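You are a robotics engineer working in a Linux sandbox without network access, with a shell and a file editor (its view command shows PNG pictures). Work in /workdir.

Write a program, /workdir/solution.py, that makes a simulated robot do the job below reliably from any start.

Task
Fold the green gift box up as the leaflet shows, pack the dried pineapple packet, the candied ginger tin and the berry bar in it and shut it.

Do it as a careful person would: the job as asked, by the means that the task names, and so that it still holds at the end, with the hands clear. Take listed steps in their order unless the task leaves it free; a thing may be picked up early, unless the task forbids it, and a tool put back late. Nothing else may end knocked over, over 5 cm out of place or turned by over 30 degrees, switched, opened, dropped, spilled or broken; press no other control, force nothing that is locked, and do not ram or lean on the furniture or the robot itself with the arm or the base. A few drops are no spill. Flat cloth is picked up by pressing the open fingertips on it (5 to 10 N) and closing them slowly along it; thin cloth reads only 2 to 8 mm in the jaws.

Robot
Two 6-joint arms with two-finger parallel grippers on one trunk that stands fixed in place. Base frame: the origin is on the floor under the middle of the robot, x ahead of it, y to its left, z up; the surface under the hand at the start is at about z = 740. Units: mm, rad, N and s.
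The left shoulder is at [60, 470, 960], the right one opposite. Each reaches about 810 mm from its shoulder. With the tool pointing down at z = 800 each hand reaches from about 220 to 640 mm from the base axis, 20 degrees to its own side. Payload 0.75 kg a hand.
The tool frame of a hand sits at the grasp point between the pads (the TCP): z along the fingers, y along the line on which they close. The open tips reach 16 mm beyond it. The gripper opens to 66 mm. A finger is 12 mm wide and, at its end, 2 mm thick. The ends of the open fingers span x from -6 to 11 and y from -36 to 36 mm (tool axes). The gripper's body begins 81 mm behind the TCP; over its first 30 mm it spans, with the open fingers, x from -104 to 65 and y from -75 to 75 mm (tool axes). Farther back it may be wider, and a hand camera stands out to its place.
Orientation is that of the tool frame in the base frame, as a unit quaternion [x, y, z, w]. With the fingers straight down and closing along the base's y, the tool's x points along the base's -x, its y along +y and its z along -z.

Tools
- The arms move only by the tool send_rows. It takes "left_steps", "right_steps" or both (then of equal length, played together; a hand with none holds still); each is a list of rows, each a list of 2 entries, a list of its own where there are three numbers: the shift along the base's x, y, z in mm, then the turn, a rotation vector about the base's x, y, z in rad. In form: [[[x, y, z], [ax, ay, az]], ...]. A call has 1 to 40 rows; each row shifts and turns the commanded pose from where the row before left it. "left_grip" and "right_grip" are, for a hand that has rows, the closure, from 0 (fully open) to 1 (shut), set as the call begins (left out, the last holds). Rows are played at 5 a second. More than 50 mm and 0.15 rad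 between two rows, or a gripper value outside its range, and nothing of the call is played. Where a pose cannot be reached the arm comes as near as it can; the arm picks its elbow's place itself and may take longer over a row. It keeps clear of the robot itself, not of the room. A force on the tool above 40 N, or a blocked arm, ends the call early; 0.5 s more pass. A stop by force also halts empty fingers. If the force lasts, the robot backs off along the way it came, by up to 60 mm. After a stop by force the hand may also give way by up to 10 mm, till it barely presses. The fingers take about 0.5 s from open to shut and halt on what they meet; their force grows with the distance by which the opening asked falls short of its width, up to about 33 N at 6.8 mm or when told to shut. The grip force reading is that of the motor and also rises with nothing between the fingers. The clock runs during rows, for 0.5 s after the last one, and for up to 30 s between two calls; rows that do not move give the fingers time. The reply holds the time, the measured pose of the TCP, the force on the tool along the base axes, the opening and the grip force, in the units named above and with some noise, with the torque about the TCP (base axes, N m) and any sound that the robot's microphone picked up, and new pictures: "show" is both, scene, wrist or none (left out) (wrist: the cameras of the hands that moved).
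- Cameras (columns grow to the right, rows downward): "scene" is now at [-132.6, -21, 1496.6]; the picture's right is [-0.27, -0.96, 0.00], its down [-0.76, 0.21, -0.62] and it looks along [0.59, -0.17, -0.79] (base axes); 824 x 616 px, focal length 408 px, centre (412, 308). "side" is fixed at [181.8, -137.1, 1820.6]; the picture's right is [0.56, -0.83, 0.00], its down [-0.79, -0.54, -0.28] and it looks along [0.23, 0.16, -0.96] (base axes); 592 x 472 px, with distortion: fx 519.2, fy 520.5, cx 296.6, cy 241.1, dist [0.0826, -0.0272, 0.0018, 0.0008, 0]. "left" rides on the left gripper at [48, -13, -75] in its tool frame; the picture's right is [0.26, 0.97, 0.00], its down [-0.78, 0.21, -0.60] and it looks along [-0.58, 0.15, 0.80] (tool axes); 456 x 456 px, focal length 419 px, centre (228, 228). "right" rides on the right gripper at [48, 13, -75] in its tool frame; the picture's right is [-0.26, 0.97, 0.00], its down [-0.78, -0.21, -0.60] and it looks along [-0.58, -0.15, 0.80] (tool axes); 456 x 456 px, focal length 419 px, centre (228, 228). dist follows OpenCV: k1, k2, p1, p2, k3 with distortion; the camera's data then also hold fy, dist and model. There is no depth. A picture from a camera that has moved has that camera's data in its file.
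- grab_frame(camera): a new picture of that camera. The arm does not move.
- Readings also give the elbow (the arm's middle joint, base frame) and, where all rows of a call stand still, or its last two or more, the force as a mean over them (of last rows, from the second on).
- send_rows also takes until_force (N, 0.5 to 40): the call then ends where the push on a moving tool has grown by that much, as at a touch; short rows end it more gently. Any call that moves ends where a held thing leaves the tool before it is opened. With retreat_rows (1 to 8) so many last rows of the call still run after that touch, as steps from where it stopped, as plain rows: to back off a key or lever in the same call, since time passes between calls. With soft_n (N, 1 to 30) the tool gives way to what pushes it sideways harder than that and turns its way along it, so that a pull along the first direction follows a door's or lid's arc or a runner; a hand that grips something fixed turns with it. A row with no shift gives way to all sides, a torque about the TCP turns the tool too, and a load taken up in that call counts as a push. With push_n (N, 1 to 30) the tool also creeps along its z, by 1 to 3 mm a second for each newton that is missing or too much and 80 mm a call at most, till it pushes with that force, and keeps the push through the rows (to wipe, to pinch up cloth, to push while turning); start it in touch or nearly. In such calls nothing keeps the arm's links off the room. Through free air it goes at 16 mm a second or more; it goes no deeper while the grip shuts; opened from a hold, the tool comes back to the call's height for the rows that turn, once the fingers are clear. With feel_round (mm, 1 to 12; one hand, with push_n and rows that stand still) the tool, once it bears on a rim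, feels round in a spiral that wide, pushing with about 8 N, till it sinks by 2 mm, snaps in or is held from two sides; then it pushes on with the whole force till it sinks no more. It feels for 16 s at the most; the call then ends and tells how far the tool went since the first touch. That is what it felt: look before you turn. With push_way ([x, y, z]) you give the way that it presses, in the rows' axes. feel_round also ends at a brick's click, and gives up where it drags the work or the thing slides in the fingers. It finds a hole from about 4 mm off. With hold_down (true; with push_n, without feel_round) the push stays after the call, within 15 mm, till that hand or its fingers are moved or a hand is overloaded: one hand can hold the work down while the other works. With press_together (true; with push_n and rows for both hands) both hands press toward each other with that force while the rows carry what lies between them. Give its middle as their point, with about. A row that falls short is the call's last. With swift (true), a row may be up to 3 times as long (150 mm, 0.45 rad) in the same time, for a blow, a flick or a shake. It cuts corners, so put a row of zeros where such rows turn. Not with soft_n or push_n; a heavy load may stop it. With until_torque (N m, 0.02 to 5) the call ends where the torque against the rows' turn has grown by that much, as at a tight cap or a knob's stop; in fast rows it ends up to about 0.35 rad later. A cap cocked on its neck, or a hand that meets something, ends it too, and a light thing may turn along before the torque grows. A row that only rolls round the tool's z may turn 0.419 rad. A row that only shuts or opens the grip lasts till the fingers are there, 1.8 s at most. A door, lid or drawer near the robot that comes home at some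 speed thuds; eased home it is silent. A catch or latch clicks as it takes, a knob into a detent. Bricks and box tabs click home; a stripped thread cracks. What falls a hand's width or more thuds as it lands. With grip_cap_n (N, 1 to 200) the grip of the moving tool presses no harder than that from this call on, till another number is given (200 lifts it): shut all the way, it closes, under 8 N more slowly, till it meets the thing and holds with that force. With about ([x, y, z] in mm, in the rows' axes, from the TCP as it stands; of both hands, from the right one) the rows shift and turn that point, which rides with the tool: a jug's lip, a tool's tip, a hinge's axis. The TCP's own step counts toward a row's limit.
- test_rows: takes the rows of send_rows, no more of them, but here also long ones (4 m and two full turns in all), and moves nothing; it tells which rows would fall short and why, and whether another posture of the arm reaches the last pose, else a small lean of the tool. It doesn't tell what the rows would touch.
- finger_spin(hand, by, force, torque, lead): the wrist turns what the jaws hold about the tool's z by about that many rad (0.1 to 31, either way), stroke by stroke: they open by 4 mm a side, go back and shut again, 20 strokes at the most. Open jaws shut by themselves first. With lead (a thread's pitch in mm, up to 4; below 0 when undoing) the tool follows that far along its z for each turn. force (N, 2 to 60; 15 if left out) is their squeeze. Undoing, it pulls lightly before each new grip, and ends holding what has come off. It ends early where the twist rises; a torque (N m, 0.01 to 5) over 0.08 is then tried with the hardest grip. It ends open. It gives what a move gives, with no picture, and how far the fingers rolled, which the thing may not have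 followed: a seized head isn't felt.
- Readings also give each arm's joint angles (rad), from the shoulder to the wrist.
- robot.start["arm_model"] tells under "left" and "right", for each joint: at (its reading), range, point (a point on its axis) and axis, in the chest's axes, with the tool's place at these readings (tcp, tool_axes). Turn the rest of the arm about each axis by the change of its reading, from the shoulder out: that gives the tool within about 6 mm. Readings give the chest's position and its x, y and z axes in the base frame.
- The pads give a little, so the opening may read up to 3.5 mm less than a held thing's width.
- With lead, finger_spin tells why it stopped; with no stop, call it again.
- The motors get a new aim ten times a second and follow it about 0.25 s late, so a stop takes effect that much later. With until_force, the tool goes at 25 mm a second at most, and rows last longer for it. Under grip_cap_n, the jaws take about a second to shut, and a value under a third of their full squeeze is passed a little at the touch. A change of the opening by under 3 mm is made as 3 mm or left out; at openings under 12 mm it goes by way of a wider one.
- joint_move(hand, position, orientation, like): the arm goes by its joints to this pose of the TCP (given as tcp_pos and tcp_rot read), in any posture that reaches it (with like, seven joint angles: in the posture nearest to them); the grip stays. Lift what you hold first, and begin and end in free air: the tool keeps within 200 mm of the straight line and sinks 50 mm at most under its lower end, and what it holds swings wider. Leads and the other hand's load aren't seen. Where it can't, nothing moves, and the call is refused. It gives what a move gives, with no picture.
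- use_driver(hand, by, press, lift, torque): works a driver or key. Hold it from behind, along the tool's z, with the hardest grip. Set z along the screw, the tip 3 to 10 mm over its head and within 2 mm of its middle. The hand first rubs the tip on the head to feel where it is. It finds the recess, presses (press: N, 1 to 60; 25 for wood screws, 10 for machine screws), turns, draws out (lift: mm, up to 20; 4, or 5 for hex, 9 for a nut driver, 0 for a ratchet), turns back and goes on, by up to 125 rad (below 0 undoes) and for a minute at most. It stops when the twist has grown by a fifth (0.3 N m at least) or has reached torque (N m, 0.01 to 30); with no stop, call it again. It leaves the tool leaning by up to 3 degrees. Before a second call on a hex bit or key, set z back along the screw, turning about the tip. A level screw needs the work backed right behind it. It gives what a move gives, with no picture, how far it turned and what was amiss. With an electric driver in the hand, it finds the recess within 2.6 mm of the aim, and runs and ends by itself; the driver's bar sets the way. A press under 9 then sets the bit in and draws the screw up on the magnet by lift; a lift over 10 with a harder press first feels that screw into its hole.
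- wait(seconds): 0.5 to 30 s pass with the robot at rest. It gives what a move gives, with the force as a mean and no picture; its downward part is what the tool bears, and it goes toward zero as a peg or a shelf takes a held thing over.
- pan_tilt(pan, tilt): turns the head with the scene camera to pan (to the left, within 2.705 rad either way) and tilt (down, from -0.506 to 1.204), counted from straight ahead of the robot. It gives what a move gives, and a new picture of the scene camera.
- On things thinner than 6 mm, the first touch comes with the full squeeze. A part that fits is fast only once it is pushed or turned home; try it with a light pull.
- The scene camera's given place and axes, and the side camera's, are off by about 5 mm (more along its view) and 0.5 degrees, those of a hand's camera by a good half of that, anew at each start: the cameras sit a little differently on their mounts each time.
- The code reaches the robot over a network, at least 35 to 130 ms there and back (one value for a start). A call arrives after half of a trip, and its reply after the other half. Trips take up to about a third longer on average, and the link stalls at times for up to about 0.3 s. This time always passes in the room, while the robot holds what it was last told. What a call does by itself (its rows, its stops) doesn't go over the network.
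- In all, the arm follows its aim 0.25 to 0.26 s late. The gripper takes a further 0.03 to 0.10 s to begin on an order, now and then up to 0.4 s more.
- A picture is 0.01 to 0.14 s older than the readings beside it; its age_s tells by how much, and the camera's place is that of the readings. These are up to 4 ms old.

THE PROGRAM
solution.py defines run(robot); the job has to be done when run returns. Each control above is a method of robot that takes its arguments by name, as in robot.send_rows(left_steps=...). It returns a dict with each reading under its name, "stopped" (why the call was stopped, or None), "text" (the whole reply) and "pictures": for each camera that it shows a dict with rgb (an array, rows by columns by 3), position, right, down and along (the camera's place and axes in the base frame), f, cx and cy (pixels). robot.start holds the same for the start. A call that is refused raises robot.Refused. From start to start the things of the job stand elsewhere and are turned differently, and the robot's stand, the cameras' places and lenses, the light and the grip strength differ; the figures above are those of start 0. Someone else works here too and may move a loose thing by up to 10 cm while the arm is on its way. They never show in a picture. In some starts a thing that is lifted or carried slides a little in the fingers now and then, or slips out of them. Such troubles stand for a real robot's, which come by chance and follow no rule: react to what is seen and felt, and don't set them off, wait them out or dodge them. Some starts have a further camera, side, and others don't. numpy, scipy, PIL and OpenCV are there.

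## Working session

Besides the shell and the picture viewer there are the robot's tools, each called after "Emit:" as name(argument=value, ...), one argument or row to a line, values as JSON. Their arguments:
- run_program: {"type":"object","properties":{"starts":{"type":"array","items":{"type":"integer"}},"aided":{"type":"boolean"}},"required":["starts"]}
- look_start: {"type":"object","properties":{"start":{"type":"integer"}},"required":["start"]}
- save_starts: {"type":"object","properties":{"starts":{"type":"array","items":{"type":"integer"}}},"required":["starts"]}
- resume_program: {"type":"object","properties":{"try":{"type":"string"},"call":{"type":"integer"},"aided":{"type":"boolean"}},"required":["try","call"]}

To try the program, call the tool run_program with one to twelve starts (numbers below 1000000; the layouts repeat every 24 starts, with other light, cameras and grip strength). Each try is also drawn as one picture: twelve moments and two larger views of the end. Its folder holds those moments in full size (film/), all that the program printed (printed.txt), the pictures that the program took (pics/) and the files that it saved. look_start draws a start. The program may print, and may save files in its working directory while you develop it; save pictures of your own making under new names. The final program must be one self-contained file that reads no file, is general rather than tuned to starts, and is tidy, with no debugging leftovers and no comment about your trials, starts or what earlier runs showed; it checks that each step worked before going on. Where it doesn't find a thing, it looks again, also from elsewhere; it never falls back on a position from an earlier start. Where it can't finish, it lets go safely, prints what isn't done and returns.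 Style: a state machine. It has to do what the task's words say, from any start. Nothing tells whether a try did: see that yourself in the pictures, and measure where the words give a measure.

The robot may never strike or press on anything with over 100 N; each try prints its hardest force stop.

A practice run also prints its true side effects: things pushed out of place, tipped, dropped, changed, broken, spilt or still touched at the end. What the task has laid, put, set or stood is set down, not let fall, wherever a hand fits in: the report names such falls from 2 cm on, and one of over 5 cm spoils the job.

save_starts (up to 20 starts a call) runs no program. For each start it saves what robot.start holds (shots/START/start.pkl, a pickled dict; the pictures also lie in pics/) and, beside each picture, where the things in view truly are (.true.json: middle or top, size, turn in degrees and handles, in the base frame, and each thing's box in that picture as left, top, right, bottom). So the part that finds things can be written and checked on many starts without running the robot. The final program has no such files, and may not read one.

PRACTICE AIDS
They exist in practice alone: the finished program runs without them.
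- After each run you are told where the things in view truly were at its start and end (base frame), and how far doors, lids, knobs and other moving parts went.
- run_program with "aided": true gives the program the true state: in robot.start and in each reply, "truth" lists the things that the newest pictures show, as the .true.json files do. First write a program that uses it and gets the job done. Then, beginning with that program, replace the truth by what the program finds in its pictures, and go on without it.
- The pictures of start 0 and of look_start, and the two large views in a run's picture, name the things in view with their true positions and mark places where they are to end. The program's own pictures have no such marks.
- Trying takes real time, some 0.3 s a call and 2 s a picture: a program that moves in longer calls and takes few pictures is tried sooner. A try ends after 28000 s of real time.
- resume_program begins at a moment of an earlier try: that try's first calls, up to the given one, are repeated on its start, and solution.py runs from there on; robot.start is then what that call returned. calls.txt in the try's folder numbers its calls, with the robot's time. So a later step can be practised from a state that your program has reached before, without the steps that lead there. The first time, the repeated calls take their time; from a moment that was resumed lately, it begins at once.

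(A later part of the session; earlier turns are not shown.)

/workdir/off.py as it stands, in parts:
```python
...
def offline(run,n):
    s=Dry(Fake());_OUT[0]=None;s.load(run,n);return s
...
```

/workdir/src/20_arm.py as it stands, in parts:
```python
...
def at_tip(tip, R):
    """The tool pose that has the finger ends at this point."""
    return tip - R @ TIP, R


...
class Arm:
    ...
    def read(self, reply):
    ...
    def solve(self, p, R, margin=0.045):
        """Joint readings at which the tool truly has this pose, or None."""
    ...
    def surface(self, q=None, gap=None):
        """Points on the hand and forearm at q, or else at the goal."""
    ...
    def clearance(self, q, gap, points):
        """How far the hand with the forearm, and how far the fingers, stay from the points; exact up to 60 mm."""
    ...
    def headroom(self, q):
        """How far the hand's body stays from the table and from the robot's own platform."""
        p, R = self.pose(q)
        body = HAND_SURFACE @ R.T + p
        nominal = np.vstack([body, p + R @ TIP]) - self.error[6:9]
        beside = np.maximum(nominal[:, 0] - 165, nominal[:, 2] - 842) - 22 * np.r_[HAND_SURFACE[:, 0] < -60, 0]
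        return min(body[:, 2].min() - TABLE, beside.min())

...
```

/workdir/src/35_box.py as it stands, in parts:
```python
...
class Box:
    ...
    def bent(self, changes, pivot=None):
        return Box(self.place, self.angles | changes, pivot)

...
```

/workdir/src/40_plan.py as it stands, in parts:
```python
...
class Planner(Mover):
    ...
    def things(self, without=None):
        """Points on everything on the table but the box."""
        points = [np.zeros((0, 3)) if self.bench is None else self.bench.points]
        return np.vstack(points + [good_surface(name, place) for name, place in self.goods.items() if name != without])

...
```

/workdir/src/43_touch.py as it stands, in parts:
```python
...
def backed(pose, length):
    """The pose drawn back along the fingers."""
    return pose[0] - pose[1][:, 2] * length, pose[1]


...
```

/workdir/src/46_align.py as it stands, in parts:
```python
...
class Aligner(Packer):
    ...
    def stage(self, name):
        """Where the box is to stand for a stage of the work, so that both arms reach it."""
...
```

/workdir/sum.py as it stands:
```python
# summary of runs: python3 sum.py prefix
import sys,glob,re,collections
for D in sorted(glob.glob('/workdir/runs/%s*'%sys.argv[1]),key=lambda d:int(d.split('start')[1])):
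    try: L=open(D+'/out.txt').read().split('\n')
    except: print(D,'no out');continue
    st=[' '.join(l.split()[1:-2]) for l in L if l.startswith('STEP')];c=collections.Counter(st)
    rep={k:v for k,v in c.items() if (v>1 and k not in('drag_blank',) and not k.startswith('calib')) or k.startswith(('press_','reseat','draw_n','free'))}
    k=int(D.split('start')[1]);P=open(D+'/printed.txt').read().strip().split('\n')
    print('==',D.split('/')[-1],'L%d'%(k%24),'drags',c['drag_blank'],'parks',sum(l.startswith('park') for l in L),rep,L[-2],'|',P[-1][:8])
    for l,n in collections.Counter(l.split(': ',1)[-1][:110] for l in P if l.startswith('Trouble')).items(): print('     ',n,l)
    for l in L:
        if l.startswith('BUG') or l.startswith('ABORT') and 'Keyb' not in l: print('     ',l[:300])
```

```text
truly, at the start (base frame, mm): green gift box middle [399.0, 27.0, 741.0], turned -124.0 degrees; dried pineapple packet middle [285.0, 315.0, 753.0], turned 16.0 degrees; green gift box inside top [403.0, 25.0, 742.0], turned -124.0 degrees; candied ginger tin middle [396.0, 267.0, 753.0], turned -160.0 degrees; berry bar middle [530.0, 200.0, 751.0], turned 179.0 degrees; lamp post middle [531.0, 398.0, 835.0], turned -90.0 degrees; lamp post middle [531.0, 452.0, 835.0], turned -90.0 degrees; kale marker middle [415.0, 425.0, 775.0], turned -90.0 degrees; basil marker middle [465.0, 425.0, 775.0], turned -90.0 degrees; chard marker middle [365.0, 425.0, 775.0], turned -90.0 degrees; parts holder middle [450.0, 425.0, 758.0], turned -90.0 degrees; green gift box right front ear middle [279.0, -19.0, 741.0], turned to -0.0 degrees (shut 90.0, open 0.0); green gift box right outer wall middle [338.0, -65.0, 741.0], turned to -0.0 degrees (shut 90.0, open 0.0); green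 gift box right wall top middle [323.0, -88.0, 741.0], turned to -0.0 degrees (shut 90.0, open 0.0); green gift box right inner wall middle [308.0, -110.0, 741.0], turned to -0.0 degrees (shut 90.0, open 0.0); filler cap middle [280.0, 390.0, 749.0], turned -90.0 degrees
truly, at the end (base frame, mm): green gift box middle [374.0, 44.0, 741.0], turned -93.0 degrees; dried pineapple packet middle [373.0, 40.0, 755.0], turned 87.0 degrees; green gift box inside top [378.0, 44.0, 742.0], turned -93.0 degrees; candied ginger tin middle [376.0, -1.0, 755.0], turned 108.0 degrees; berry bar middle [375.0, 84.0, 752.0], turned 87.0 degrees; green gift box left wall top middle [378.0, 128.0, 791.0], turned to 91.2 degrees (shut 90.0, open 0.0); green gift box left front ear middle [349.0, 129.0, 765.0], turned to 89.4 degrees (shut 90.0, open 0.0); vent cap middle [420.0, -375.0, 750.0], turned -90.0 degrees; green gift box left outer wall middle [378.0, 130.0, 766.0], turned to 89.5 degrees (shut 90.0, open 0.0); green gift box left lid wing middle [377.0, 122.0, 771.0], turned to 88.8 degrees (shut 90.0, open 0.0); chard marker middle [365.0, 425.0, 775.0], turned -90.0 degrees; green gift box left inner wall middle [378.0, 125.0, 767.0], turned to 87.9 degrees (shut 90.0, open 0.0); filler cap middle [280.0, 390.0, 749.0], turned -90.0 degrees; green gift box left back ear middle [407.0, 126.0, 764.0], turned to 89.4 degrees (shut 90.0, open 0.0); kale marker middle [415.0, 425.0, 775.0], turned -90.0 degrees; lamp post middle [531.0, 398.0, 835.0], turned -90.0 degrees
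truly, parts that move: green gift box right front ear turns from 90 (shut) to 0 (open) degrees: -0 at the start, -21.9 to 150.6 on the way, 89.4 at the end; green gift box right outer wall turns from 90 (shut) to 0 (open) degrees: -0 at the start, -1.2 to 90.5 on the way, 89.5 at the end; green gift box right wall top turns from 90 (shut) to 0 (open) degrees: -0 at the start, -0.6 to 103 on the way, 95.8 at the end; green gift box right inner wall turns from 90 (shut) to 0 (open) degrees: -0 at the start, -0 to 96.2 on the way, 83.3 at the end; green gift box left front ear turns from 90 (shut) to 0 (open) degrees: -0 at the start, -21.9 to 151.4 on the way, 89.4 at the end; green gift box front wall turns from 90 (shut) to 0 (open) degrees: -0 at the start, -0 to 150.5 on the way, 89.4 at the end; green gift box left outer wall turns from 90 (shut) to 0 (open) degrees: -0 at the start, -0.9 to 90.5 on the way, 89.5 at the end; green gift box left wall top turns from 90 (shut) to 0 (open) degrees: -0 at the start, -0.8 to 103.5 on the way, 91.2 at the end
Done: the box is folded, packed and shut

start 47: the program ran to its end; ended at 1734 s after 713 calls; force stops 0; side effects: none; picture: runs/090_start47/film.png
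truly, at the start (base frame, mm): green gift box middle [491.0, -248.0, 741.0], turned -110.0 degrees; dried pineapple packet middle [401.0, 39.0, 753.0], turned -80.0 degrees; green gift box inside top [495.0, -250.0, 742.0], turned -110.0 degrees; candied ginger tin middle [615.0, 87.0, 753.0], turned -91.0 degrees; berry bar middle [494.0, 113.0, 750.0], turned -130.0 degrees; filler cap middle [380.0, 190.0, 749.0], turned -90.0 degrees; green gift box front wall middle [420.0, -223.0, 741.0], turned to 0.0 degrees (shut 90.0, open 0.0); chard marker middle [465.0, 225.0, 775.0], turned -90.0 degrees; green gift box right front ear middle [385.0, -323.0, 741.0], turned to -0.0 degrees (shut 90.0, open 0.0); level float middle [375.0, 265.0, 781.0], turned -90.0 degrees; kale marker middle [515.0, 225.0, 775.0], turned -90.0 degrees; green gift box right outer wall middle [453.0, -353.0, 741.0], turned to -0.0 degrees (shut 90.0, open 0.0); green gift box left front ear middle [456.0, -124.0, 741.0], turned to -0.0 degrees (shut 90.0, open 0.0); green gift box right wall top middle [444.0, -379.0, 741.0], turned to -0.0 degrees (shut 90.0, open 0.0); green gift box right inner wall middle [435.0, -404.0, 741.0], turned to -0.0 degrees (shut 90.0, open 0.0); basil marker middle [565.0, 225.0, 775.0], turned -90.0 degrees
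truly, at the end (base frame, mm): green gift box middle [377.0, 42.0, 741.0], turned -93.0 degrees; dried pineapple packet middle [377.0, 37.0, 755.0], turned -90.0 degrees; green gift box inside top [381.0, 42.0, 742.0], turned -93.0 degrees; candied ginger tin middle [376.0, -4.0, 755.0], turned -153.0 degrees; berry bar middle [379.0, 82.0, 752.0], turned -92.0 degrees; level float middle [375.0, 265.0, 781.0], turned -90.0 degrees; green gift box left wall top middle [381.0, 125.0, 791.0], turned to 92.3 degrees (shut 90.0, open 0.0); filler cap middle [380.0, 190.0, 749.0], turned -90.0 degrees; chard marker middle [465.0, 225.0, 775.0], turned -90.0 degrees; green gift box left front ear middle [352.0, 127.0, 765.0], turned to 89.4 degrees (shut 90.0, open 0.0); green gift box left outer wall middle [382.0, 128.0, 766.0], turned to 89.5 degrees (shut 90.0, open 0.0); green gift box left lid wing middle [381.0, 120.0, 771.0], turned to 88.8 degrees (shut 90.0, open 0.0); green gift box left inner wall middle [381.0, 123.0, 767.0], turned to 86.8 degrees (shut 90.0, open 0.0); green gift box left back ear middle [410.0, 124.0, 764.0], turned to 89.4 degrees (shut 90.0, open 0.0); kale marker middle [515.0, 225.0, 775.0], turned -90.0 degrees; green gift box lid middle [377.0, 42.0, 789.0], turned to 91.5 degrees (shut 90.0, open 0.0)
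truly, parts that move: green gift box front wall turns from 90 (shut) to 0 (open) degrees: 0 at the start, 0 to 148.9 on the way, 89.3 at the end; green gift box right front ear turns from 90 (shut) to 0 (open) degrees: -0 at the start, -17.5 to 150.5 on the way, 89.4 at the end; green gift box right outer wall turns from 90 (shut) to 0 (open) degrees: -0 at the start, -1.2 to 90.5 on the way, 89.5 at the end; green gift box left front ear turns from 90 (shut) to 0 (open) degrees: -0 at the start, -17.5 to 150.5 on the way, 89.4 at the end; green gift box right wall top turns from 90 (shut) to 0 (open) degrees: -0 at the start, -0.4 to 103.3 on the way, 96 at the end; green gift box right inner wall turns from 90 (shut) to 0 (open) degrees: -0 at the start, -0.1 to 101.3 on the way, 83.2 at the end; green gift box left outer wall turns from 90 (shut) to 0 (open) degrees: -0 at the start, -1.8 to 90.5 on the way, 89.5 at the end; green gift box right back ear turns from 90 (shut) to 0 (open) degrees: 0 at the start, -4.3 to 153 on the way, 89.5 at the end
Trouble while trying to fold the front and back walls up: a move fell short: out of reach
Trouble while trying to fold the side walls over the ears: the left hand finds no way to take the left back ear
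Done: the box is folded, packed and shut

start 52: the program ran to its end; ended at 1746 s after 714 calls; force stops 0; side effects: none; picture: runs/090_start52/film.png
truly, at the start (base frame, mm): green gift box middle [433.0, -92.0, 741.0], turned 109.0 degrees; dried pineapple packet middle [260.0, 214.0, 753.0], turned -127.0 degrees; green gift box inside top [429.0, -93.0, 742.0], turned 109.0 degrees; candied ginger tin middle [285.0, 102.0, 753.0], turned -44.0 degrees; berry bar middle [529.0, 95.0, 750.0], turned 135.0 degrees; green gift box back wall middle [360.0, -116.0, 741.0], turned to -0.0 degrees (shut 90.0, open 0.0); green gift box lid middle [290.0, -140.0, 741.0], turned to -0.0 degrees (shut 90.0, open 0.0); green gift box left lid wing middle [319.0, -231.0, 741.0], turned to 0.0 degrees (shut 90.0, open 0.0); green gift box right inner wall middle [380.0, 65.0, 741.0], turned to -0.0 degrees (shut 90.0, open 0.0); green gift box left back ear middle [396.0, -215.0, 741.0], turned to 0.0 degrees (shut 90.0, open 0.0); chard marker middle [365.0, 325.0, 775.0], turned -90.0 degrees; green gift box tuck flap middle [222.0, -163.0, 741.0], turned to -0.0 degrees (shut 90.0, open 0.0); green gift box right lid wing middle [257.0, -50.0, 741.0], turned to 0.0 degrees (shut 90.0, open 0.0); lamp post middle [531.0, 298.0, 835.0], turned -90.0 degrees; green gift box right back ear middle [328.0, -16.0, 741.0], turned to 0.0 degrees (shut 90.0, open 0.0); filler cap middle [280.0, 290.0, 749.0], turned -90.0 degrees
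truly, at the end (base frame, mm): green gift box middle [371.0, 43.0, 741.0], turned -91.0 degrees; dried pineapple packet middle [372.0, 34.0, 755.0], turned -91.0 degrees; green gift box inside top [375.0, 43.0, 742.0], turned -91.0 degrees; candied ginger tin middle [372.0, -12.0, 755.0], turned -134.0 degrees; berry bar middle [363.0, 82.0, 752.0], turned 89.0 degrees; chard marker middle [365.0, 325.0, 775.0], turned -90.0 degrees; kale marker middle [415.0, 325.0, 775.0], turned -90.0 degrees; filler cap middle [280.0, 290.0, 749.0], turned -90.0 degrees; level float middle [275.0, 365.0, 781.0], turned -90.0 degrees; green gift box left wall top middle [373.0, 126.0, 791.0], turned to 94.5 degrees (shut 90.0, open 0.0); lamp post middle [531.0, 298.0, 835.0], turned -90.0 degrees; basil marker middle [465.0, 325.0, 775.0], turned -90.0 degrees; lamp post middle [531.0, 352.0, 835.0], turned -90.0 degrees; green gift box left front ear middle [344.0, 127.0, 765.0], turned to 89.4 degrees (shut 90.0, open 0.0); green gift box left outer wall middle [373.0, 129.0, 766.0], turned to 89.5 degrees (shut 90.0, open 0.0); green gift box left lid wing middle [372.0, 121.0, 771.0], turned to 88.8 degrees (shut 90.0, open 0.0)
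truly, parts that move: green gift box back wall turns from 90 (shut) to 0 (open) degrees: -0 at the start, -3.3 to 141.6 on the way, 91.3 at the end; green gift box lid turns from 90 (shut) to 0 (open) degrees: -0 at the start, -140 to 91 on the way, 91 at the end; green gift box left lid wing turns from 90 (shut) to 0 (open) degrees: 0 at the start, -1.6 to 147.7 on the way, 88.8 at the end; green gift box right inner wall turns from 90 (shut) to 0 (open) degrees: -0 at the start, -0 to 107.4 on the way, 84.2 at the end; green gift box left back ear turns from 90 (shut) to 0 (open) degrees: 0 at the start, -8 to 152.1 on the way, 89.4 at the end; green gift box tuck flap turns from 90 (shut) to 0 (open) degrees: -0 at the start, -20.7 to 125 on the way, 88.5 at the end; green gift box right lid wing turns from 90 (shut) to 0 (open) degrees: 0 at the start, 0 to 147.9 on the way, 88.8 at the end; green gift box right back ear turns from 90 (shut) to 0 (open) degrees: 0 at the start, -8 to 152.9 on the way, 89.5 at the end
Done: the box is folded, packed and shut

start 53: the program ran to its end; ended at 1424 s after 565 calls; force stops 0; side effects: none; picture: runs/090_start53/film.png
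truly, at the start (base frame, mm): green gift box middle [361.0, -3.0, 741.0], turned -119.0 degrees; dried pineapple packet middle [524.0, 235.0, 753.0], turned -118.0 degrees; green gift box inside top [364.0, -5.0, 742.0], turned -119.0 degrees; candied ginger tin middle [405.0, 254.0, 753.0], turned -177.0 degrees; berry bar middle [605.0, 304.0, 750.0], turned 3.0 degrees; chard marker middle [365.0, 375.0, 775.0], turned -90.0 degrees; lamp post middle [531.0, 348.0, 835.0], turned -90.0 degrees; kale marker middle [415.0, 375.0, 775.0], turned -90.0 degrees; green gift box right front ear middle [245.0, -59.0, 741.0], turned to -0.0 degrees (shut 90.0, open 0.0); lamp post middle [531.0, 402.0, 835.0], turned -90.0 degrees; green gift box right outer wall middle [307.0, -100.0, 741.0], turned to -0.0 degrees (shut 90.0, open 0.0); filler cap middle [280.0, 340.0, 749.0], turned -90.0 degrees; green gift box front wall middle [294.0, 33.0, 741.0], turned to 0.0 degrees (shut 90.0, open 0.0); green gift box right wall top middle [294.0, -124.0, 741.0], turned to -0.0 degrees (shut 90.0, open 0.0); basil marker middle [465.0, 375.0, 775.0], turned -90.0 degrees; green gift box right inner wall middle [281.0, -148.0, 741.0], turned to -0.0 degrees (shut 90.0, open 0.0)
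truly, at the end (base frame, mm): green gift box middle [385.0, 2.0, 741.0], turned -150.0 degrees; dried pineapple packet middle [381.0, -1.0, 755.0], turned -150.0 degrees; green gift box inside top [387.0, -1.0, 742.0], turned -150.0 degrees; candied ginger tin middle [343.0, -22.0, 755.0], turned 38.0 degrees; berry bar middle [585.0, 369.0, 750.0], turned 6.0 degrees; green gift box right lid wing middle [359.0, -129.0, 812.0], turned to 52.9 degrees (shut 90.0, open 0.0); chard marker middle [365.0, 375.0, 775.0], turned -90.0 degrees; filler cap middle [280.0, 340.0, 749.0], turned -90.0 degrees; kale marker middle [415.0, 375.0, 775.0], turned -90.0 degrees; lamp post middle [531.0, 348.0, 835.0], turned -90.0 degrees; level float middle [275.0, 415.0, 781.0], turned -90.0 degrees; green gift box tuck flap middle [471.0, -147.0, 806.0], turned to 0.2 degrees (shut 90.0, open 0.0); basil marker middle [465.0, 375.0, 775.0], turned -90.0 degrees; lamp post middle [531.0, 402.0, 835.0], turned -90.0 degrees; vent cap middle [420.0, -425.0, 750.0], turned -90.0 degrees; parts holder middle [450.0, 375.0, 758.0], turned -90.0 degrees
truly, parts that move: green gift box right front ear turns from 90 (shut) to 0 (open) degrees: -0 at the start, -21.7 to 151.8 on the way, 89.4 at the end; green gift box right outer wall turns from 90 (shut) to 0 (open) degrees: -0 at the start, -1.6 to 90.5 on the way, 89.4 at the end; green gift box front wall turns from 90 (shut) to 0 (open) degrees: 0 at the start, 0 to 150.5 on the way, 90.7 at the end; green gift box right wall top turns from 90 (shut) to 0 (open) degrees: -0 at the start, -0.7 to 103 on the way, 88.2 at the end; green gift box right inner wall turns from 90 (shut) to 0 (open) degrees: -0 at the start, -0 to 109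 on the way, 91 at the end; green gift box left front ear turns from 90 (shut) to 0 (open) degrees: -0 at the start, -21.7 to 151.9 on the way, 89.4 at the end; green gift box left inner wall turns from 90 (shut) to 0 (open) degrees: -0 at the start, -0 to 96.8 on the way, 86.7 at the end; green gift box back wall turns from 90 (shut) to 0 (open) degrees: -0 at the start, -3.3 to 143.1 on the way, 89.4 at the end
Trouble while trying to pack the goods: a move fell short: stopped in row 5 (left hand): the held thing left the tool; the commanded pose is now the measured one
Trouble while trying to pack the goods: the berry bar is out of reach

start 56: the program ran to its end; ended at 1768 s after 711 calls; force stops 0; side effects: none; picture: runs/090_start56/film.png
truly, at the start (base frame, mm): green gift box middle [437.0, -212.0, 741.0], turned -166.0 degrees; dried pineapple packet middle [553.0, 91.0, 753.0], turned -95.0 degrees; green gift box inside top [438.0, -216.0, 742.0], turned -166.0 degrees; candied ginger tin middle [474.0, 218.0, 753.0], turned 128.0 degrees; berry bar middle [280.0, 49.0, 750.0], turned -97.0 degrees; green gift box right outer wall middle [330.0, -240.0, 741.0], turned to -0.0 degrees (shut 90.0, open 0.0); green gift box right wall top middle [303.0, -247.0, 741.0], turned to 0.0 degrees (shut 90.0, open 0.0); green gift box right front ear middle [317.0, -167.0, 741.0], turned to -0.0 degrees (shut 90.0, open 0.0); green gift box right inner wall middle [278.0, -254.0, 741.0], turned to 0.0 degrees (shut 90.0, open 0.0); green gift box right back ear middle [354.0, -311.0, 741.0], turned to 0.0 degrees (shut 90.0, open 0.0); green gift box front wall middle [418.0, -139.0, 741.0], turned to -0.0 degrees (shut 90.0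, open 0.0); green gift box back wall middle [456.0, -286.0, 741.0], turned to 0.0 degrees (shut 90.0, open 0.0); lamp post middle [531.0, 298.0, 835.0], turned -90.0 degrees; filler cap middle [280.0, 290.0, 749.0], turned -90.0 degrees; chard marker middle [365.0, 325.0, 775.0], turned -90.0 degrees; green gift box right lid wing middle [383.0, -384.0, 741.0], turned to 0.0 degrees (shut 90.0, open 0.0)
truly, at the end (base frame, mm): green gift box middle [371.0, 42.0, 741.0], turned -90.0 degrees; dried pineapple packet middle [372.0, 35.0, 755.0], turned -91.0 degrees; green gift box inside top [375.0, 42.0, 742.0], turned -90.0 degrees; candied ginger tin middle [375.0, -7.0, 755.0], turned 42.0 degrees; berry bar middle [370.0, 79.0, 752.0], turned 92.0 degrees; chard marker middle [365.0, 325.0, 775.0], turned -90.0 degrees; kale marker middle [415.0, 325.0, 775.0], turned -90.0 degrees; filler cap middle [280.0, 290.0, 749.0], turned -90.0 degrees; green gift box left wall top middle [371.0, 126.0, 791.0], turned to 95.4 degrees (shut 90.0, open 0.0); level float middle [275.0, 365.0, 781.0], turned -90.0 degrees; lamp post middle [531.0, 298.0, 835.0], turned -90.0 degrees; basil marker middle [465.0, 325.0, 775.0], turned -90.0 degrees; lamp post middle [531.0, 352.0, 835.0], turned -90.0 degrees; green gift box left front ear middle [341.0, 126.0, 765.0], turned to 89.4 degrees (shut 90.0, open 0.0); green gift box left outer wall middle [371.0, 128.0, 766.0], turned to 89.5 degrees (shut 90.0, open 0.0); green gift box left lid wing middle [370.0, 120.0, 771.0], turned to 88.8 degrees (shut 90.0, open 0.0)
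truly, parts that move: green gift box right outer wall turns from 90 (shut) to 0 (open) degrees: -0 at the start, -1.2 to 90.5 on the way, 89.5 at the end; green gift box right wall top turns from 90 (shut) to 0 (open) degrees: 0 at the start, -0.6 to 103.1 on the way, 96 at the end; green gift box right front ear turns from 90 (shut) to 0 (open) degrees: -0 at the start, -19.4 to 150.8 on the way, 89.4 at the end; green gift box right inner wall turns from 90 (shut) to 0 (open) degrees: 0 at the start, 0 to 101.1 on the way, 83.2 at the end; green gift box right back ear turns from 90 (shut) to 0 (open) degrees: 0 at the start, -13 to 152.3 on the way, 89.5 at the end; green gift box front wall turns from 90 (shut) to 0 (open) degrees: -0 at the start, -0 to 149.7 on the way, 89.2 at the end; green gift box back wall turns from 90 (shut) to 0 (open) degrees: 0 at the start, -3.3 to 144 on the way, 91.2 at the end; green gift box right lid wing turns from 90 (shut) to 0 (open) degrees: 0 at the start, 0 to 150 on the way, 88.8 at the end
Trouble while trying to fold the front and back walls up: a move fell short: stopped in row 10 (right hand): the held thing left the tool; the commanded pose is now the measured one
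Done: the box is folded, packed and shut

start 70: the program ran to its end; ended at 1128 s after 389 calls; force stops 0; side effects: none; picture: runs/090_start70/film.png
truly, at the start (base frame, mm): green gift box middle [460.0, -219.0, 741.0], turned -178.0 degrees; dried pineapple packet middle [384.0, -49.0, 753.0], turned -11.0 degrees; green gift box inside top [461.0, -223.0, 742.0], turned -178.0 degrees; candied ginger tin middle [518.0, 109.0, 753.0], turned -97.0 degrees; berry bar middle [612.0, 119.0, 750.0], turned -179.0 degrees; green gift box back wall middle [463.0, -295.0, 741.0], turned to -0.0 degrees (shut 90.0, open 0.0); green gift box lid middle [466.0, -369.0, 741.0], turned to -0.0 degrees (shut 90.0, open 0.0); green gift box right back ear middle [358.0, -297.0, 741.0], turned to 0.0 degrees (shut 90.0, open 0.0); green gift box right lid wing middle [370.0, -374.0, 741.0], turned to 0.0 degrees (shut 90.0, open 0.0); green gift box right outer wall middle [350.0, -222.0, 741.0], turned to -0.0 degrees (shut 90.0, open 0.0); green gift box tuck flap middle [468.0, -441.0, 741.0], turned to -0.0 degrees (shut 90.0, open 0.0); green gift box right wall top middle [322.0, -223.0, 741.0], turned to -0.0 degrees (shut 90.0, open 0.0); green gift box left back ear middle [568.0, -289.0, 741.0], turned to 0.0 degrees (shut 90.0, open 0.0); green gift box left lid wing middle [561.0, -368.0, 741.0], turned to 0.0 degrees (shut 90.0, open 0.0); green gift box right inner wall middle [296.0, -224.0, 741.0], turned to -0.0 degrees (shut 90.0, open 0.0); green gift box front wall middle [458.0, -143.0, 741.0], turned to 0.0 degrees (shut 90.0, open 0.0)
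truly, at the end (base frame, mm): green gift box middle [379.0, -38.0, 741.0], turned -92.0 degrees; dried pineapple packet middle [324.0, 235.0, 753.0], turned -179.0 degrees; green gift box inside top [383.0, -38.0, 742.0], turned -92.0 degrees; candied ginger tin middle [412.0, 311.0, 753.0], turned 84.0 degrees; berry bar middle [612.0, 119.0, 750.0], turned -179.0 degrees; level float middle [375.0, 265.0, 781.0], turned -90.0 degrees; green gift box right inner wall middle [375.0, -197.0, 772.0], turned to 0.6 degrees (shut 90.0, open 0.0); filler cap middle [380.0, 190.0, 749.0], turned -90.0 degrees; green gift box right wall top middle [376.0, -172.0, 761.0], turned to -0.2 degrees (shut 90.0, open 0.0); chard marker middle [465.0, 225.0, 775.0], turned -90.0 degrees; green gift box right front ear middle [347.0, -121.0, 765.0], turned to 88.0 degrees (shut 90.0, open 0.0); green gift box right outer wall middle [376.0, -147.0, 751.0], turned to 22.7 degrees (shut 90.0, open 0.0); green gift box left inner wall middle [384.0, 127.0, 741.0], turned to 0.5 degrees (shut 90.0, open 0.0); green gift box right back ear middle [415.0, -123.0, 770.0], turned to 88.4 degrees (shut 90.0, open 0.0); kale marker middle [515.0, 225.0, 775.0], turned -90.0 degrees; green gift box left wall top middle [383.0, 100.0, 741.0], turned to -0.5 degrees (shut 90.0, open 0.0)
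truly, parts that move: green gift box back wall turns from 90 (shut) to 0 (open) degrees: -0 at the start, -3.5 to 138.6 on the way, 71.5 at the end; green gift box lid turns from 90 (shut) to 0 (open) degrees: -0 at the start, -80.7 to 12.2 on the way, -80.7 at the end; green gift box right back ear turns from 90 (shut) to 0 (open) degrees: 0 at the start, -3.2 to 152 on the way, 88.4 at the end; green gift box right lid wing turns from 90 (shut) to 0 (open) degrees: 0 at the start, 0 to 132 on the way, 53.8 at the end; green gift box right outer wall turns from 90 (shut) to 0 (open) degrees: -0 at the start, -1.2 to 46.5 on the way, 22.7 at the end; green gift box tuck flap turns from 90 (shut) to 0 (open) degrees: -0 at the start, -0 to 0.5 on the way, 0.3 at the end; green gift box right wall top turns from 90 (shut) to 0 (open) degrees: -0 at the start, -0.6 to 0.7 on the way, -0.2 at the end; green gift box left back ear turns from 90 (shut) to 0 (open) degrees: 0 at the start, -3.2 to 152.4 on the way, 89.4 at the end
Trouble while trying to fold the side walls over the ears: the left hand finds no way to take the left back ear
```

```bash
cd /workdir; python3 sum.py 090; awk '/STEP drag|park|STEP draw/{f=1} f' runs/090_start40/out.txt | cut -c1-200 | head -40
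```

```text
== 090_start36 L12 drags 3 parks 0 {'scoop_wing': 2} END calls 671 real 1082 cpu 154 MB 232 | Done: th
== 090_start39 L15 drags 2 parks 2 {'scoop_wing': 2, 'pack berry bar': 3, 'draw_nearer berry bar': 2} END calls 731 real 1206 cpu 171 MB 260 | Done: th
== 090_start40 L16 drags 0 parks 10 {'draw_nearer pineapple packet': 2, 'free_hands': 8} END calls 180 real 395 cpu 65 MB 234 | Trouble 
      1 the pineapple packet is not where it was
== 090_start41 L17 drags 3 parks 2 {'scoop_wing': 2} END calls 700 real 1146 cpu 162 MB 256 | Done: th
== 090_start43 L19 drags 2 parks 0 {'scoop_wing': 2} END calls 649 real 1088 cpu 153 MB 232 | Done: th
== 090_start44 L20 drags 1 parks 0 {'scoop_wing': 2, 'pack berry bar': 2, 'draw_nearer berry bar': 1} END calls 667 real 1122 cpu 163 MB 233 | Done: th
== 090_start45 L21 drags 3 parks 1 {'scoop_wing': 2} END calls 671 real 1113 cpu 159 MB 250 | Done: th
== 090_start47 L23 drags 4 parks 1 {'scoop_wing': 2, 'raise_front': 2, 'free_hands': 2, 'shift_by_front': 2, 'fold_side right': 2} END calls 712 real 1163 cpu 173 MB 250 | Done: th
      1 a move fell short: out of reach
      1 the left hand finds no way to take the left back ear
== 090_start52 L4 drags 8 parks 0 {} END calls 714 real 1170 cpu 162 MB 233 | Done: th
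== 090_start53 L5 drags 2 parks 0 {'scoop_wing': 2, 'pack ginger tin': 2, 'free_hands': 4, 'pack berry bar': 5, 'draw_nearer berry bar': 5} END calls 565 real 973 cpu 147 MB 233 | Trouble 
      1 a move fell short: stopped in row 5 (left hand): the held thing left the tool; the commanded pose is now the m
      1 the berry bar is out of reach
== 090_start56 L8 drags 5 parks 1 {'crease_front': 2, 'free_hands': 1} END calls 711 real 1178 cpu 168 MB 269 | Done: th
      1 a move fell short: stopped in row 10 (right hand): the held thing left the tool; the commanded pose is now the
== 090_start70 L22 drags 5 parks 2 {'scoop_wing': 2, 'fold_side right': 9, 'free_hands': 8} END calls 389 real 773 cpu 108 MB 253 | Trouble 
      1 the left hand finds no way to take the left back ear
park ginger tin [373.  -80.4   0. ] [292.   304.     0.52]
  before pick ginger tin 0.78 [ 0.  -0.8  0. ]
  in hand ginger tin 0.56 [ 2.82 -0.06 -0.74]
  good ginger tin [290.7 302.7] 0 true [ 287.27  301.59  753.   -179.      0.  ]
blank [ 408.2  -296.39] -156.3 gauge [ 5.2  -3.39] -0.3
  good pineapple packet [587.9 -37.8] 338 true [586.2  -36.39 753.   158.     0.  ]
STEP draw_nearer pineapple packet call 57
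drag left [ -5.44   5.45 -10.29] [ 1.2 -2.2 -3.2]
  good pineapple packet [564.84 -28.65] 330 true [559.2  -26.39 758.   148.    90.  ]
blank [ 408.27 -296.41] -156.3 gauge [ 5.27 -3.41] -0.3
  good pineapple packet [564.84 -28.65] 331 true [559.27 -26.41 758.   148.    90.  ]
STEP draw_nearer pineapple packet call 72
drag left [3.17 1.7  8.38] [ 3.9 -3.   4.9]
  good pineapple packet [482.77   3.83] 331 true [ 477.27    6.59  758.   -110.     90.  ]
blank [ 408.27 -296.42] -156.2 gauge [ 5.27 -3.42] -0.2
  good pineapple packet [483.57   3.83] 336 true [ 477.27    6.58  758.   -110.     90.  ]
park pineapple packet [483.57   3.83   5.86] [284.   136.     3.14]
  before pick pineapple packet 0.4 [-2.   11.6  -0.08]
FAILED the pineapple packet is not where it was ['make_room', 'pick']
STEP free_hands call 89
  good pineapple packet [476.37 -15.37] 166 true [ 477.27    6.58  758.   -110.     90.  ]
blank [ 408.23 -296.39] -156.2 gauge [ 5.23 -3.39] -0.2
  good pineapple packet [476.37 -15.37] 164 true [ 477.23    6.61  758.   -110.     90.  ]
park pineapple packet [476.37 -15.37   2.86] [284.    96.     3.14]
  before pick pineapple packet 0.5 [-8.4   2.8  -0.23]
FAILED the pineapple packet is not where it was ['make_room', 'pick']
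STEP free_hands call 101
  good pineapple packet [476.37 -14.57] 170 true [ 477.23    6.61  758.   -110.     90.  ]
blank [ 408.23 -296.39] -156.2 gauge [ 5.23 -3.39] -0.2
  good pineapple packet [476.37 -14.57] 170 true [ 477.23    6.61  758.   -110.     90.  ]
park pineapple packet [476.37 -14.57   2.97] [284. 224.   0.]
  before pick pineapple packet 0.47 [-8.    2.   -0.16]
FAILED the pineapple packet is not where it was ['make_room', 'pick']
STEP free_hands call 112
  good pineapple packet [476.37 -14.57] 170 true [ 477.23    6.61  758.   -110.     90.  ]
blank [ 408.27 -296.42] -156.3 gauge [ 5.27 -3.42] -0.3
  good pineapple packet [483.17   5.03] 331 true [ 477.27    6.58  758.   -110.     90.  ]
park pineapple packet [483.17   5.03   5.78] [276. 176.   0.]
  before pick pineapple packet 0.43 [ -8.4 -12.8   0.1]
FAILED the pineapple packet is not where it was ['make_room', 'pick']
```

View /workdir/runs/090_start40/film.png

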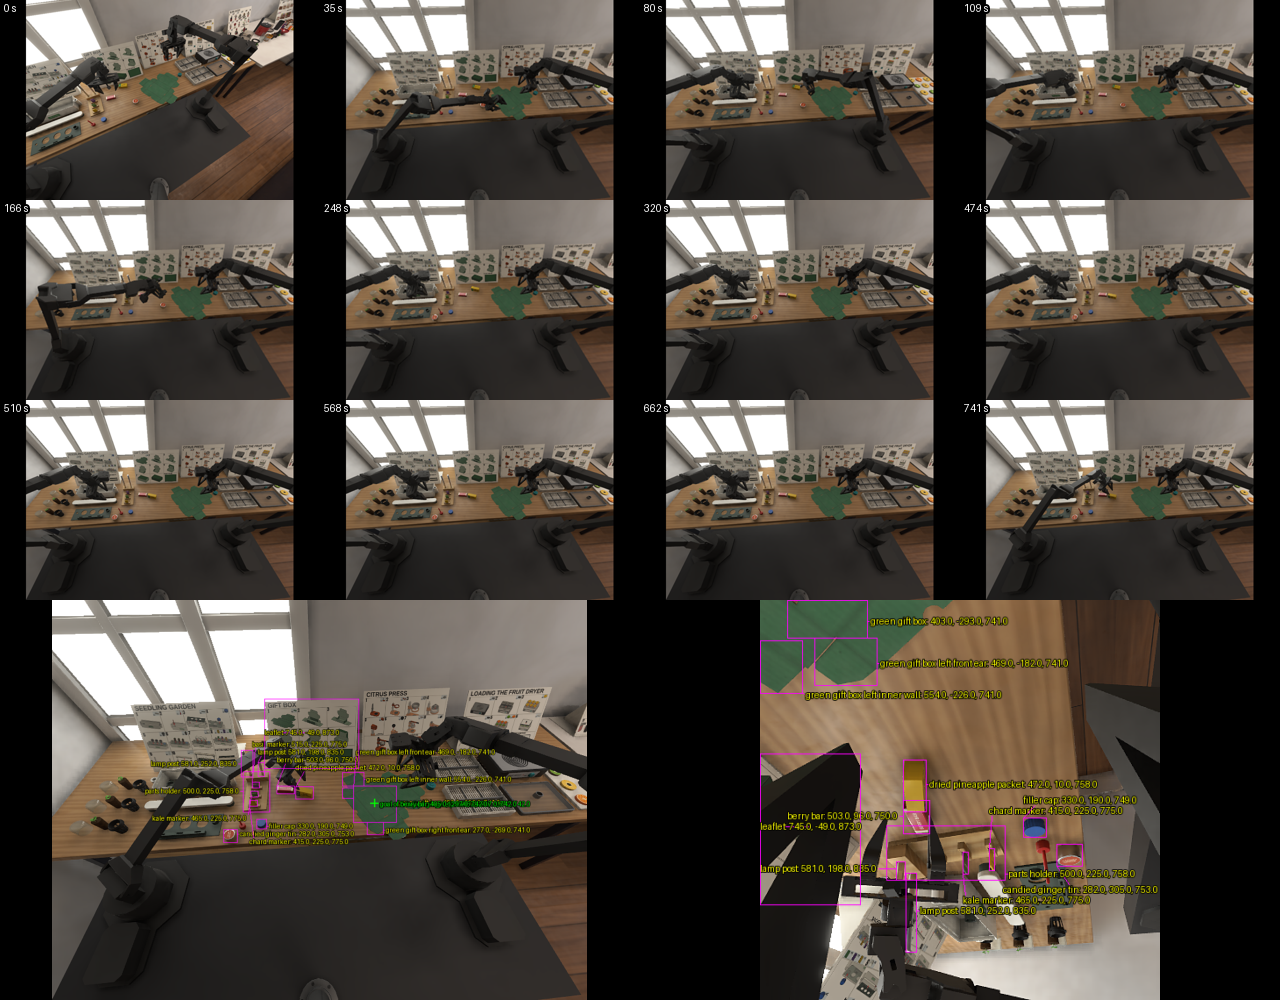

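```bash
cd /workdir; awk '$1>=58 && $1<=70' runs/090_start40/detail.txt | cut -c1-150; grep -h -A2 "STEP draw_nearer" runs/08[6-9]*/out.txt runs/090*/out.txt | grep -E "^drag|STEP" | cut -c1-90 | paste - - | head -30
```

```text
58 ['view_from_above', 'view_from', 'travel'] l [-284.9 -168.8  215. ] is [-284.8 -170.2  215.4] gap 65.9 F [ 4. -7. -1.] ~403,-293,741/-156/0 
59 ['view_from_above', 'view_from', 'travel'] l [-258.8 -168.3  215.5] is [-259.9 -170.   214.3] gap 65.9 F [-3.  5.  0.] ~403,-293,741/-156/0 
60 ['view_from_above', 'view_from', 'travel'] l [-256.4 -167.1  215.4] is [-256.6 -167.3  218.4] gap 65.9 F [-1. -1. -2.] ~403,-293,741/-156/0 
61 ['draw_nearer', 'park', 'travel'] l [-142.  -557.1  256.8] is [-143.  -558.   256.4] gap 65.9 F [-2.  3.  0.] ~403,-293,741/-156/0 
62 ['press_on', 'reach', 'travel'] l [-275.2 -158.    49.3] is [-275.2 -157.9   50.4] gap 0.0 F [ 1. -4.  2.] ~403,-293,741/-156/0 
64 ['draw_nearer', 'drag', 'press_on'] l [-275.2 -158.    27.3] is [-274.6 -160.5   24.3] gap 0.0 F [-1.  3.  6.] ~403,-293,741/-156/0 
65 ['make_room', 'draw_nearer', 'drag'] l [-184.9 -244.5   27.3] is [-182.1 -251.6   17.1] gap 0.0 F [-0.  2. -3.] ~403,-293,741/-156/0 
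66 ['make_room', 'draw_nearer', 'drag'] l [-182.1 -251.6   49.3] is [-182.  -252.2   49.7] gap 0.0 F [-0.  3. -3.] ~403,-293,741/-156/0 
67 ['draw_nearer', 'park', 'travel'] l [-142.  -557.1  256.8] is [-141.9 -557.9  257.5] gap 0.0 F [-1.  3.  0.] ~403,-293,741/-156/0 
68 ['view_from_above', 'view_from', 'travel'] l [-180.9 -258.4  215.6] is [-180.9 -258.4  216.9] gap 65.9 F [ 1. -4.  0.] ~403,-293,741/-156/0 
69 ['view_from_above', 'view_from', 'travel'] l [-251.3 -190.3  215.6] is [-251.3 -191.4  216.8] gap 65.9 F [ 2. -7. -0.] ~403,-293,741/-156/0 
70 ['align', 'park', 'travel'] l [-142.  -557.1  256.8] is [-141.3 -557.1  257.8] gap 65.9 F [-2.  3.  1.] ~403,-293,741/-156/0 
STEP draw_nearer berry bar call 536	drag left [ 0.91  3.1  -1.94] [ 1.3 -4.7  1.1]
STEP draw_nearer pineapple packet call 594	drag left [ 1.37  2.88 -0.2 ] [ 2.3 -5.2  1.8]
STEP draw_nearer berry bar call 554	drag left [-4.98 -5.29 -0.91] [ 5.3 -2.7  1.8]
STEP draw_nearer pineapple packet call 500	drag left [-1.77  2.79 -0.49] [ 5.  -4.   1.5]
STEP draw_nearer berry bar call 550	drag left [-1.82  1.32 -1.18] [ 5.7 -4.   1.4]
STEP draw_nearer berry bar call 503	drag left [-3.24 -0.13 -2.72] [ 4.3 -3.8  1.4]
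STEP draw_nearer berry bar call 514	drag left [-1.44  1.39 -2.04] [ 6.1 -3.3  1.5]
STEP draw_nearer berry bar call 531	drag left [-1.36  4.28 -2.61] [ 6.2 -5.3  1. ]
STEP draw_nearer pineapple packet call 57	drag left [ -5.44   5.45 -10.29] [ 1.2 -2.2 -3.2]
STEP draw_nearer pineapple packet call 72	drag left [3.17 1.7  8.38] [ 3.9 -3.   4.9]
STEP draw_nearer berry bar call 469	drag left [-5.14  3.62 -7.59] [ 4.5 -2.5 -2.6]
STEP draw_nearer berry bar call 519	drag left [-6.23 -6.84 -6.72] [ 6.4 -3.3 -1.6]
STEP draw_nearer berry bar call 537	STEP draw_nearer berry bar call 545
STEP draw_nearer berry bar call 553	STEP draw_nearer berry bar call 561
```

```bash
cd /workdir; awk '/STEP pack gin/{f=1} f' runs/090_start53/out.txt | cut -c1-180 | head -24; grep -n "LOOK\|STEP\|pinch" runs/090_start70/out.txt | tail -42 | head -12 | cut -c1-180;  grep -B3 -A3 "FAILED" runs/090_start47/out.txt | cut -c1-220
```

```text
STEP pack ginger tin call 472
  good ginger tin [408.8 251.6] 0 true [ 407.56  251.57  753.   -177.      0.  ]
  before pick ginger tin 0.79 [-1.2  0.   0. ]
   TEXT 480 stopped in row 5 (left hand): the held thing left the tool; the commanded pose is now the measured one
FAILED a move fell short: stopped in row 5 (left hand): the held thing left the tool; the commanded pose is now the measured one ['pack', 'put_in', 'pick', 'stroke', 'play', 'play'
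STEP free_hands call 482
  agreement [1.   0.99 0.98]
LOOK [388.   0.] -150 F=91 B=88 Lid=-81 lFE=90 lBE=90 lO=88 lT=90 lI=90 rFE=90 rBE=90 rW=53 rO=89 rT=90 rI=90  pin:[   5.    1.  755. -150.    0.]
  good ginger tin [407.46 245.96] 0 true [ 406.56  245.57  753.   -173.      0.  ]
STEP pack ginger tin call 494
  good ginger tin [407.46 245.96] 0 true [ 406.56  245.57  753.   -173.      0.  ]
  before pick ginger tin 0.8 [-0.8  0.   0. ]
  in hand ginger tin 0.74 [ 1.09 -0.29  0.  ]
  agreement [1.   1.   0.98]
LOOK [388.   0.] -150 F=91 B=88 Lid=-81 lFE=90 lBE=90 lO=88 lT=90 lI=90 rFE=90 rBE=90 rW=53 rO=89 rT=90 rI=90  pin:[   5.    1.  755. -150.    0.]
  packed pineapple packet 0.83 [4.5  1.39] 180
  packed ginger tin 0.7 [48.42  0.93] 150
STEP pack berry bar call 518
  good berry bar [606.7 302.3] 3 true [607.56 301.57 750.     3.     0.  ]
STEP draw_nearer berry bar call 519
drag left [-6.23 -6.84 -6.72] [ 6.4 -3.3 -1.6]
  agreement [1.   1.   0.98]
LOOK [388.   1.] -150 F=92 B=88 Lid=-81 lFE=90 lBE=90 lO=88 lT=90 lI=90 rFE=90 rBE=90 rW=53 rO=89 rT=90 rI=90  pin:[   5.    1.  755. -150.    0.] gin:[ 49.   0. 755.  38.   0.]
  good berry bar [586.54 366.63] 186 true [587.56 366.57 750.     6.     0.  ]
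90:LOOK [389. -39.] -91 F=89 B=73 Lid=-80 lFE=-9 lBE=91 rFE=90 rBE=91 rW=54 ERR 0.3 -0.3 -0.0 lI=-6
91:STEP fold_ear left front call 349
92:  pinch left left front ear (40, (-118, -90, (0.05, 1), 12, -1))
95:LOOK [389. -40.] -91 F=90 B=73 Lid=-80 lFE=89 lBE=90 rFE=91 rBE=91 rW=55 ERR 0.6 -0.4 -0.2 lI=-6
96:STEP crease_side right call 372
97:  pinch right front (40, (35, -101, (0.27, 1), 20, 1))
100:LOOK [391. -42.] -92 F=90 B=71 Lid=-80 lFE=88 lBE=90 rFE=89 rBE=90 rW=55 rO=26 
101:STEP fold_side right call 389
102:  pinch left left back ear (0, None)
103:FAILED the left hand finds no way to take the left back ear ['fold_side', 'best_pinch']
104:STEP free_hands call 389
105:STEP fold_side right call 389
LOOK [378. -76.] -90 F=31 B=74 Lid=-78 rW=58 ERR -0.4 0.5 -0.0 rI=-5
STEP raise_front call 207
   TEXT 211 right hand out of reach, approached as far as the arm can: row 24 (row 24: the arm would meet the robot's body; short by 10.0 mm and 0.0 rad)
FAILED a move fell short: out of reach ['raise_front', 'sweep', 'reach', 'travel', 'play', 'play', 'send']
STEP free_hands call 212
  agreement [1.   1.   0.92]
LOOK [376. -74.] -90 F=31 B=74 Lid=-78 rW=58 ERR -0.7 0.9 0.1 rI=-5
--
LOOK [378. -48.] -94 F=88 B=72 Lid=-83 Tk=4 lFE=89 lBE=86 rFE=88 rBE=89 rW=57 rO=26 ERR 0.0 0.7 0.0 Tk=4 rI=-6
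STEP fold_side right call 361
  pinch left left back ear (0, None)
FAILED the left hand finds no way to take the left back ear ['fold_side', 'best_pinch']
STEP free_hands call 361
STEP shift_by_front call 361
  pinch right front (40, (35, -101, (0, 1), 16, 1))
```

```bash
cd /workdir; awk '$1>=208 && $1<=226' runs/090_start47/detail.txt | cut -c1-130; cat > /tmp/t1.py <<'E'
exec(open('/workdir/off.py').read())
for run,n in (('090_start70',389),('090_start47',361)):
    s=offline(run,n);g=1;other=LEFT;ear='left back ear';arm=s.arms[other];th=s.things();print(run,s.box.place,s.stage('walls'),arm.error[6:8])
    for x in (-108,-100,-116):
      for slant in (-0.3,-0.15,0,0.12,0.25):
        pinch=(x*g,96,(slant*g,-1),16,-g);shapes=[s.box.bent({'back':a}) for a in (s.box.angles['back'],91)]
        poses=[b.pinch(ear,*pinch) for b in shapes];P=[backed(poses[0],30)]+poses+[backed(poses[-1],34)]
        Q=[arm.solve(*at_tip(*p)) for p in P]
        print(x,slant,['-' if q is None else '%d/%d/%d/q2 %.2f/q4 %.2f'%(min(arm.clearance(q,10,th)),arm.clearance(q,10,b.surface())[0],arm.headroom(q),q[2],q[4]) for q,b in zip(Q,shapes[:1]+shapes+shapes[-1:])])
E
python3 /tmp/t1.py
```

```text
208 ['press_on', 'reach', 'travel'] l [-160.    20.    23.8] is [-161.2   18.5   23.9] gap 0.0 F [-3. -4.  1.] ~386,-70,741/-90/0 
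210 ['<lambda>', 'hold_down', 'press_on'] l [-160.    20.     1.8] is [-162.9   17.1    0.1] gap 0.0 F [ 3.  3. 14.] ~385,-70,741/
211 ['sweep', 'reach', 'travel'] r [   0.  -104.6   16.1] is [   2.6 -107.    25.5] gap 61.6 F [ 0. -0.  2.] ~385,-69,741/-90/0 F=
213 ['_run_code', 'free_hands', 'leave'] l [-162.9   17.1    0.1] is [-163.1   16.8    0.4] gap 0.0 F [1. 0. 6.] ~385,-69,741/-90/
214 ['free_hands', 'leave', 'grip'] l [-162.9   17.1    0.1] is [-163.1   16.8    0.3] gap 0.0 F [1. 1. 6.] ~385,-69,741/-90/0 F=3
215 ['free_hands', 'leave', 'slide'] l [-168.    14.3   44.8] is [-168.6   15.6   42.3] gap 0.0 F [ 3.  3. -2.] ~385,-69,741/-90/0
216 ['_run_code', 'free_hands', 'leave'] r [   2.7 -107.    25.4] is [   1.6 -107.5   25.6] gap 61.6 F [ 2. -1.  0.] ~385,-69,741/
217 ['free_hands', 'leave', 'grip'] r [   2.7 -107.    25.4] is [   0.8 -108.3   25.9] gap 65.6 F [2. 0. 1.] ~385,-69,741/-90/0 F=
218 ['free_hands', 'leave', 'slide'] r [   2.6 -126.    66.2] is [  -1.  -127.    67.4] gap 65.6 F [-3.  0. -2.] ~385,-69,741/-90/
219 ['look', 'park', 'travel'] l [-341.2  -63.3  256.7] is [-341.1  -62.8  255.2] gap 0.0 F [3. 2. 0.] ~385,-69,741/-90/0 F=30 B=7
220 ['look', 'park', 'travel'] r [223.4 -60.  258.1] is [219.1 -59.7 260.3] gap 65.6 F [-2.  3.  0.] ~385,-69,741/-90/0 rW=58
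221 ['look', 'look', 'travel'] l [-341.2  -63.3  256.7] is [-341.5  -64.1  254.9] gap 66.0 F [ 0.  3. -1.] ~385,-69,741/-90/0 rW=5
225 ['press_on', 'reach', 'travel'] l [-160.    20.    23.8] is [-160.3   21.2   22.9] gap 0.0 F [-2. -1.  1.] ~385,-69,741/-90/0 
090_start70 [391.09 -42.29  -1.6 ] [388.73 -37.92  -1.57] [15.02 -1.85]
-108 -0.3 ['-', '-', '60/23/94/q2 0.69/q4 1.53', '60/53/127/q2 0.56/q4 1.65']
-108 -0.15 ['-', '-', '60/42/112/q2 0.90/q4 1.33', '60/74/145/q2 0.85/q4 1.42']
-108 0 ['-', '-', '60/60/122/q2 1.07/q4 1.15', '60/94/156/q2 1.05/q4 1.22']
-108 0.12 ['-', '60/74/108/q2 0.62/q4 1.54', '60/63/114/q2 1.18/q4 1.02', '60/97/148/q2 1.19/q4 1.08']
-108 0.25 ['60/109/152/q2 0.79/q4 1.43', '60/80/122/q2 0.84/q4 1.35', '60/54/105/q2 1.29/q4 0.90', '60/87/137/q2 1.30/q4 0.96']
-100 -0.3 ['-', '-', '60/21/95/q2 0.61/q4 1.58', '-']
-100 -0.15 ['-', '-', '60/40/112/q2 0.85/q4 1.36', '60/72/146/q2 0.79/q4 1.45']
-100 0 ['-', '-', '60/59/122/q2 1.03/q4 1.17', '60/92/156/q2 1.01/q4 1.24']
-100 0.12 ['-', '60/73/105/q2 0.53/q4 1.59', '60/64/114/q2 1.15/q4 1.04', '60/97/148/q2 1.15/q4 1.10']
-100 0.25 ['60/106/150/q2 0.73/q4 1.45', '60/77/120/q2 0.78/q4 1.38', '60/54/105/q2 1.25/q4 0.92', '60/87/138/q2 1.27/q4 0.97']
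-116 -0.3 ['-', '-', '60/25/94/q2 0.76/q4 1.50', '60/55/127/q2 0.65/q4 1.61']
-116 -0.15 ['-', '-', '60/43/112/q2 0.95/q4 1.31', '60/75/145/q2 0.90/q4 1.39']
-116 0 ['-', '-', '60/62/122/q2 1.11/q4 1.13', '60/95/156/q2 1.09/q4 1.20']
-116 0.12 ['60/105/139/q2 0.60/q4 1.61', '60/75/110/q2 0.70/q4 1.51', '60/63/114/q2 1.22/q4 1.01', '60/97/148/q2 1.22/q4 1.07']
-116 0.25 ['60/112/155/q2 0.84/q4 1.41', '60/82/125/q2 0.89/q4 1.33', '60/55/104/q2 1.32/q4 0.89', '60/89/131/q2 1.33/q4 0.95']
090_start47 [378.05 -48.38  -1.65] [375.69 -43.98  -1.57] [ 2.69 -2.66]
-108 -0.3 ['-', '-', '56/27/94/q2 0.53/q4 1.59', '-']
-108 -0.15 ['-', '-', '57/46/112/q2 0.83/q4 1.35', '60/78/145/q2 0.76/q4 1.44']
-108 0 ['-', '-', '60/64/122/q2 1.03/q4 1.14', '60/98/156/q2 1.01/q4 1.21']
-108 0.12 ['-', '53/77/110/q2 0.59/q4 1.50', '60/63/114/q2 1.16/q4 0.99', '60/97/148/q2 1.16/q4 1.05']
-108 0.25 ['60/109/155/q2 0.80/q4 1.36', '55/80/125/q2 0.84/q4 1.29', '60/54/105/q2 1.28/q4 0.85', '60/87/137/q2 1.30/q4 0.90']
-100 -0.3 ['-', '-', '-', '-']
-100 -0.15 ['-', '-', '55/44/112/q2 0.76/q4 1.38', '60/76/146/q2 0.68/q4 1.48']
-100 0 ['-', '-', '57/63/122/q2 0.98/q4 1.16', '60/96/156/q2 0.96/q4 1.23']
-100 0.12 ['-', '-', '59/64/114/q2 1.12/q4 1.01', '60/97/148/q2 1.12/q4 1.07']
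-100 0.25 ['60/106/152/q2 0.74/q4 1.39', '52/77/122/q2 0.78/q4 1.31', '60/54/105/q2 1.24/q4 0.86', '60/87/138/q2 1.27/q4 0.92']
-116 -0.3 ['-', '-', '58/29/94/q2 0.64/q4 1.54', '-']
-116 -0.15 ['-', '-', '60/47/112/q2 0.89/q4 1.31', '60/80/145/q2 0.83/q4 1.40']
-116 0 ['-', '-', '60/65/122/q2 1.08/q4 1.11', '60/99/156/q2 1.06/q4 1.18']
-116 0.12 ['60/108/142/q2 0.59/q4 1.56', '57/78/113/q2 0.68/q4 1.46', '60/63/114/q2 1.20/q4 0.97', '60/97/148/q2 1.20/q4 1.03']
-116 0.25 ['60/112/157/q2 0.86/q4 1.33', '58/82/127/q2 0.90/q4 1.26', '60/55/104/q2 1.31/q4 0.83', '60/88/132/q2 1.33/q4 0.89']
```

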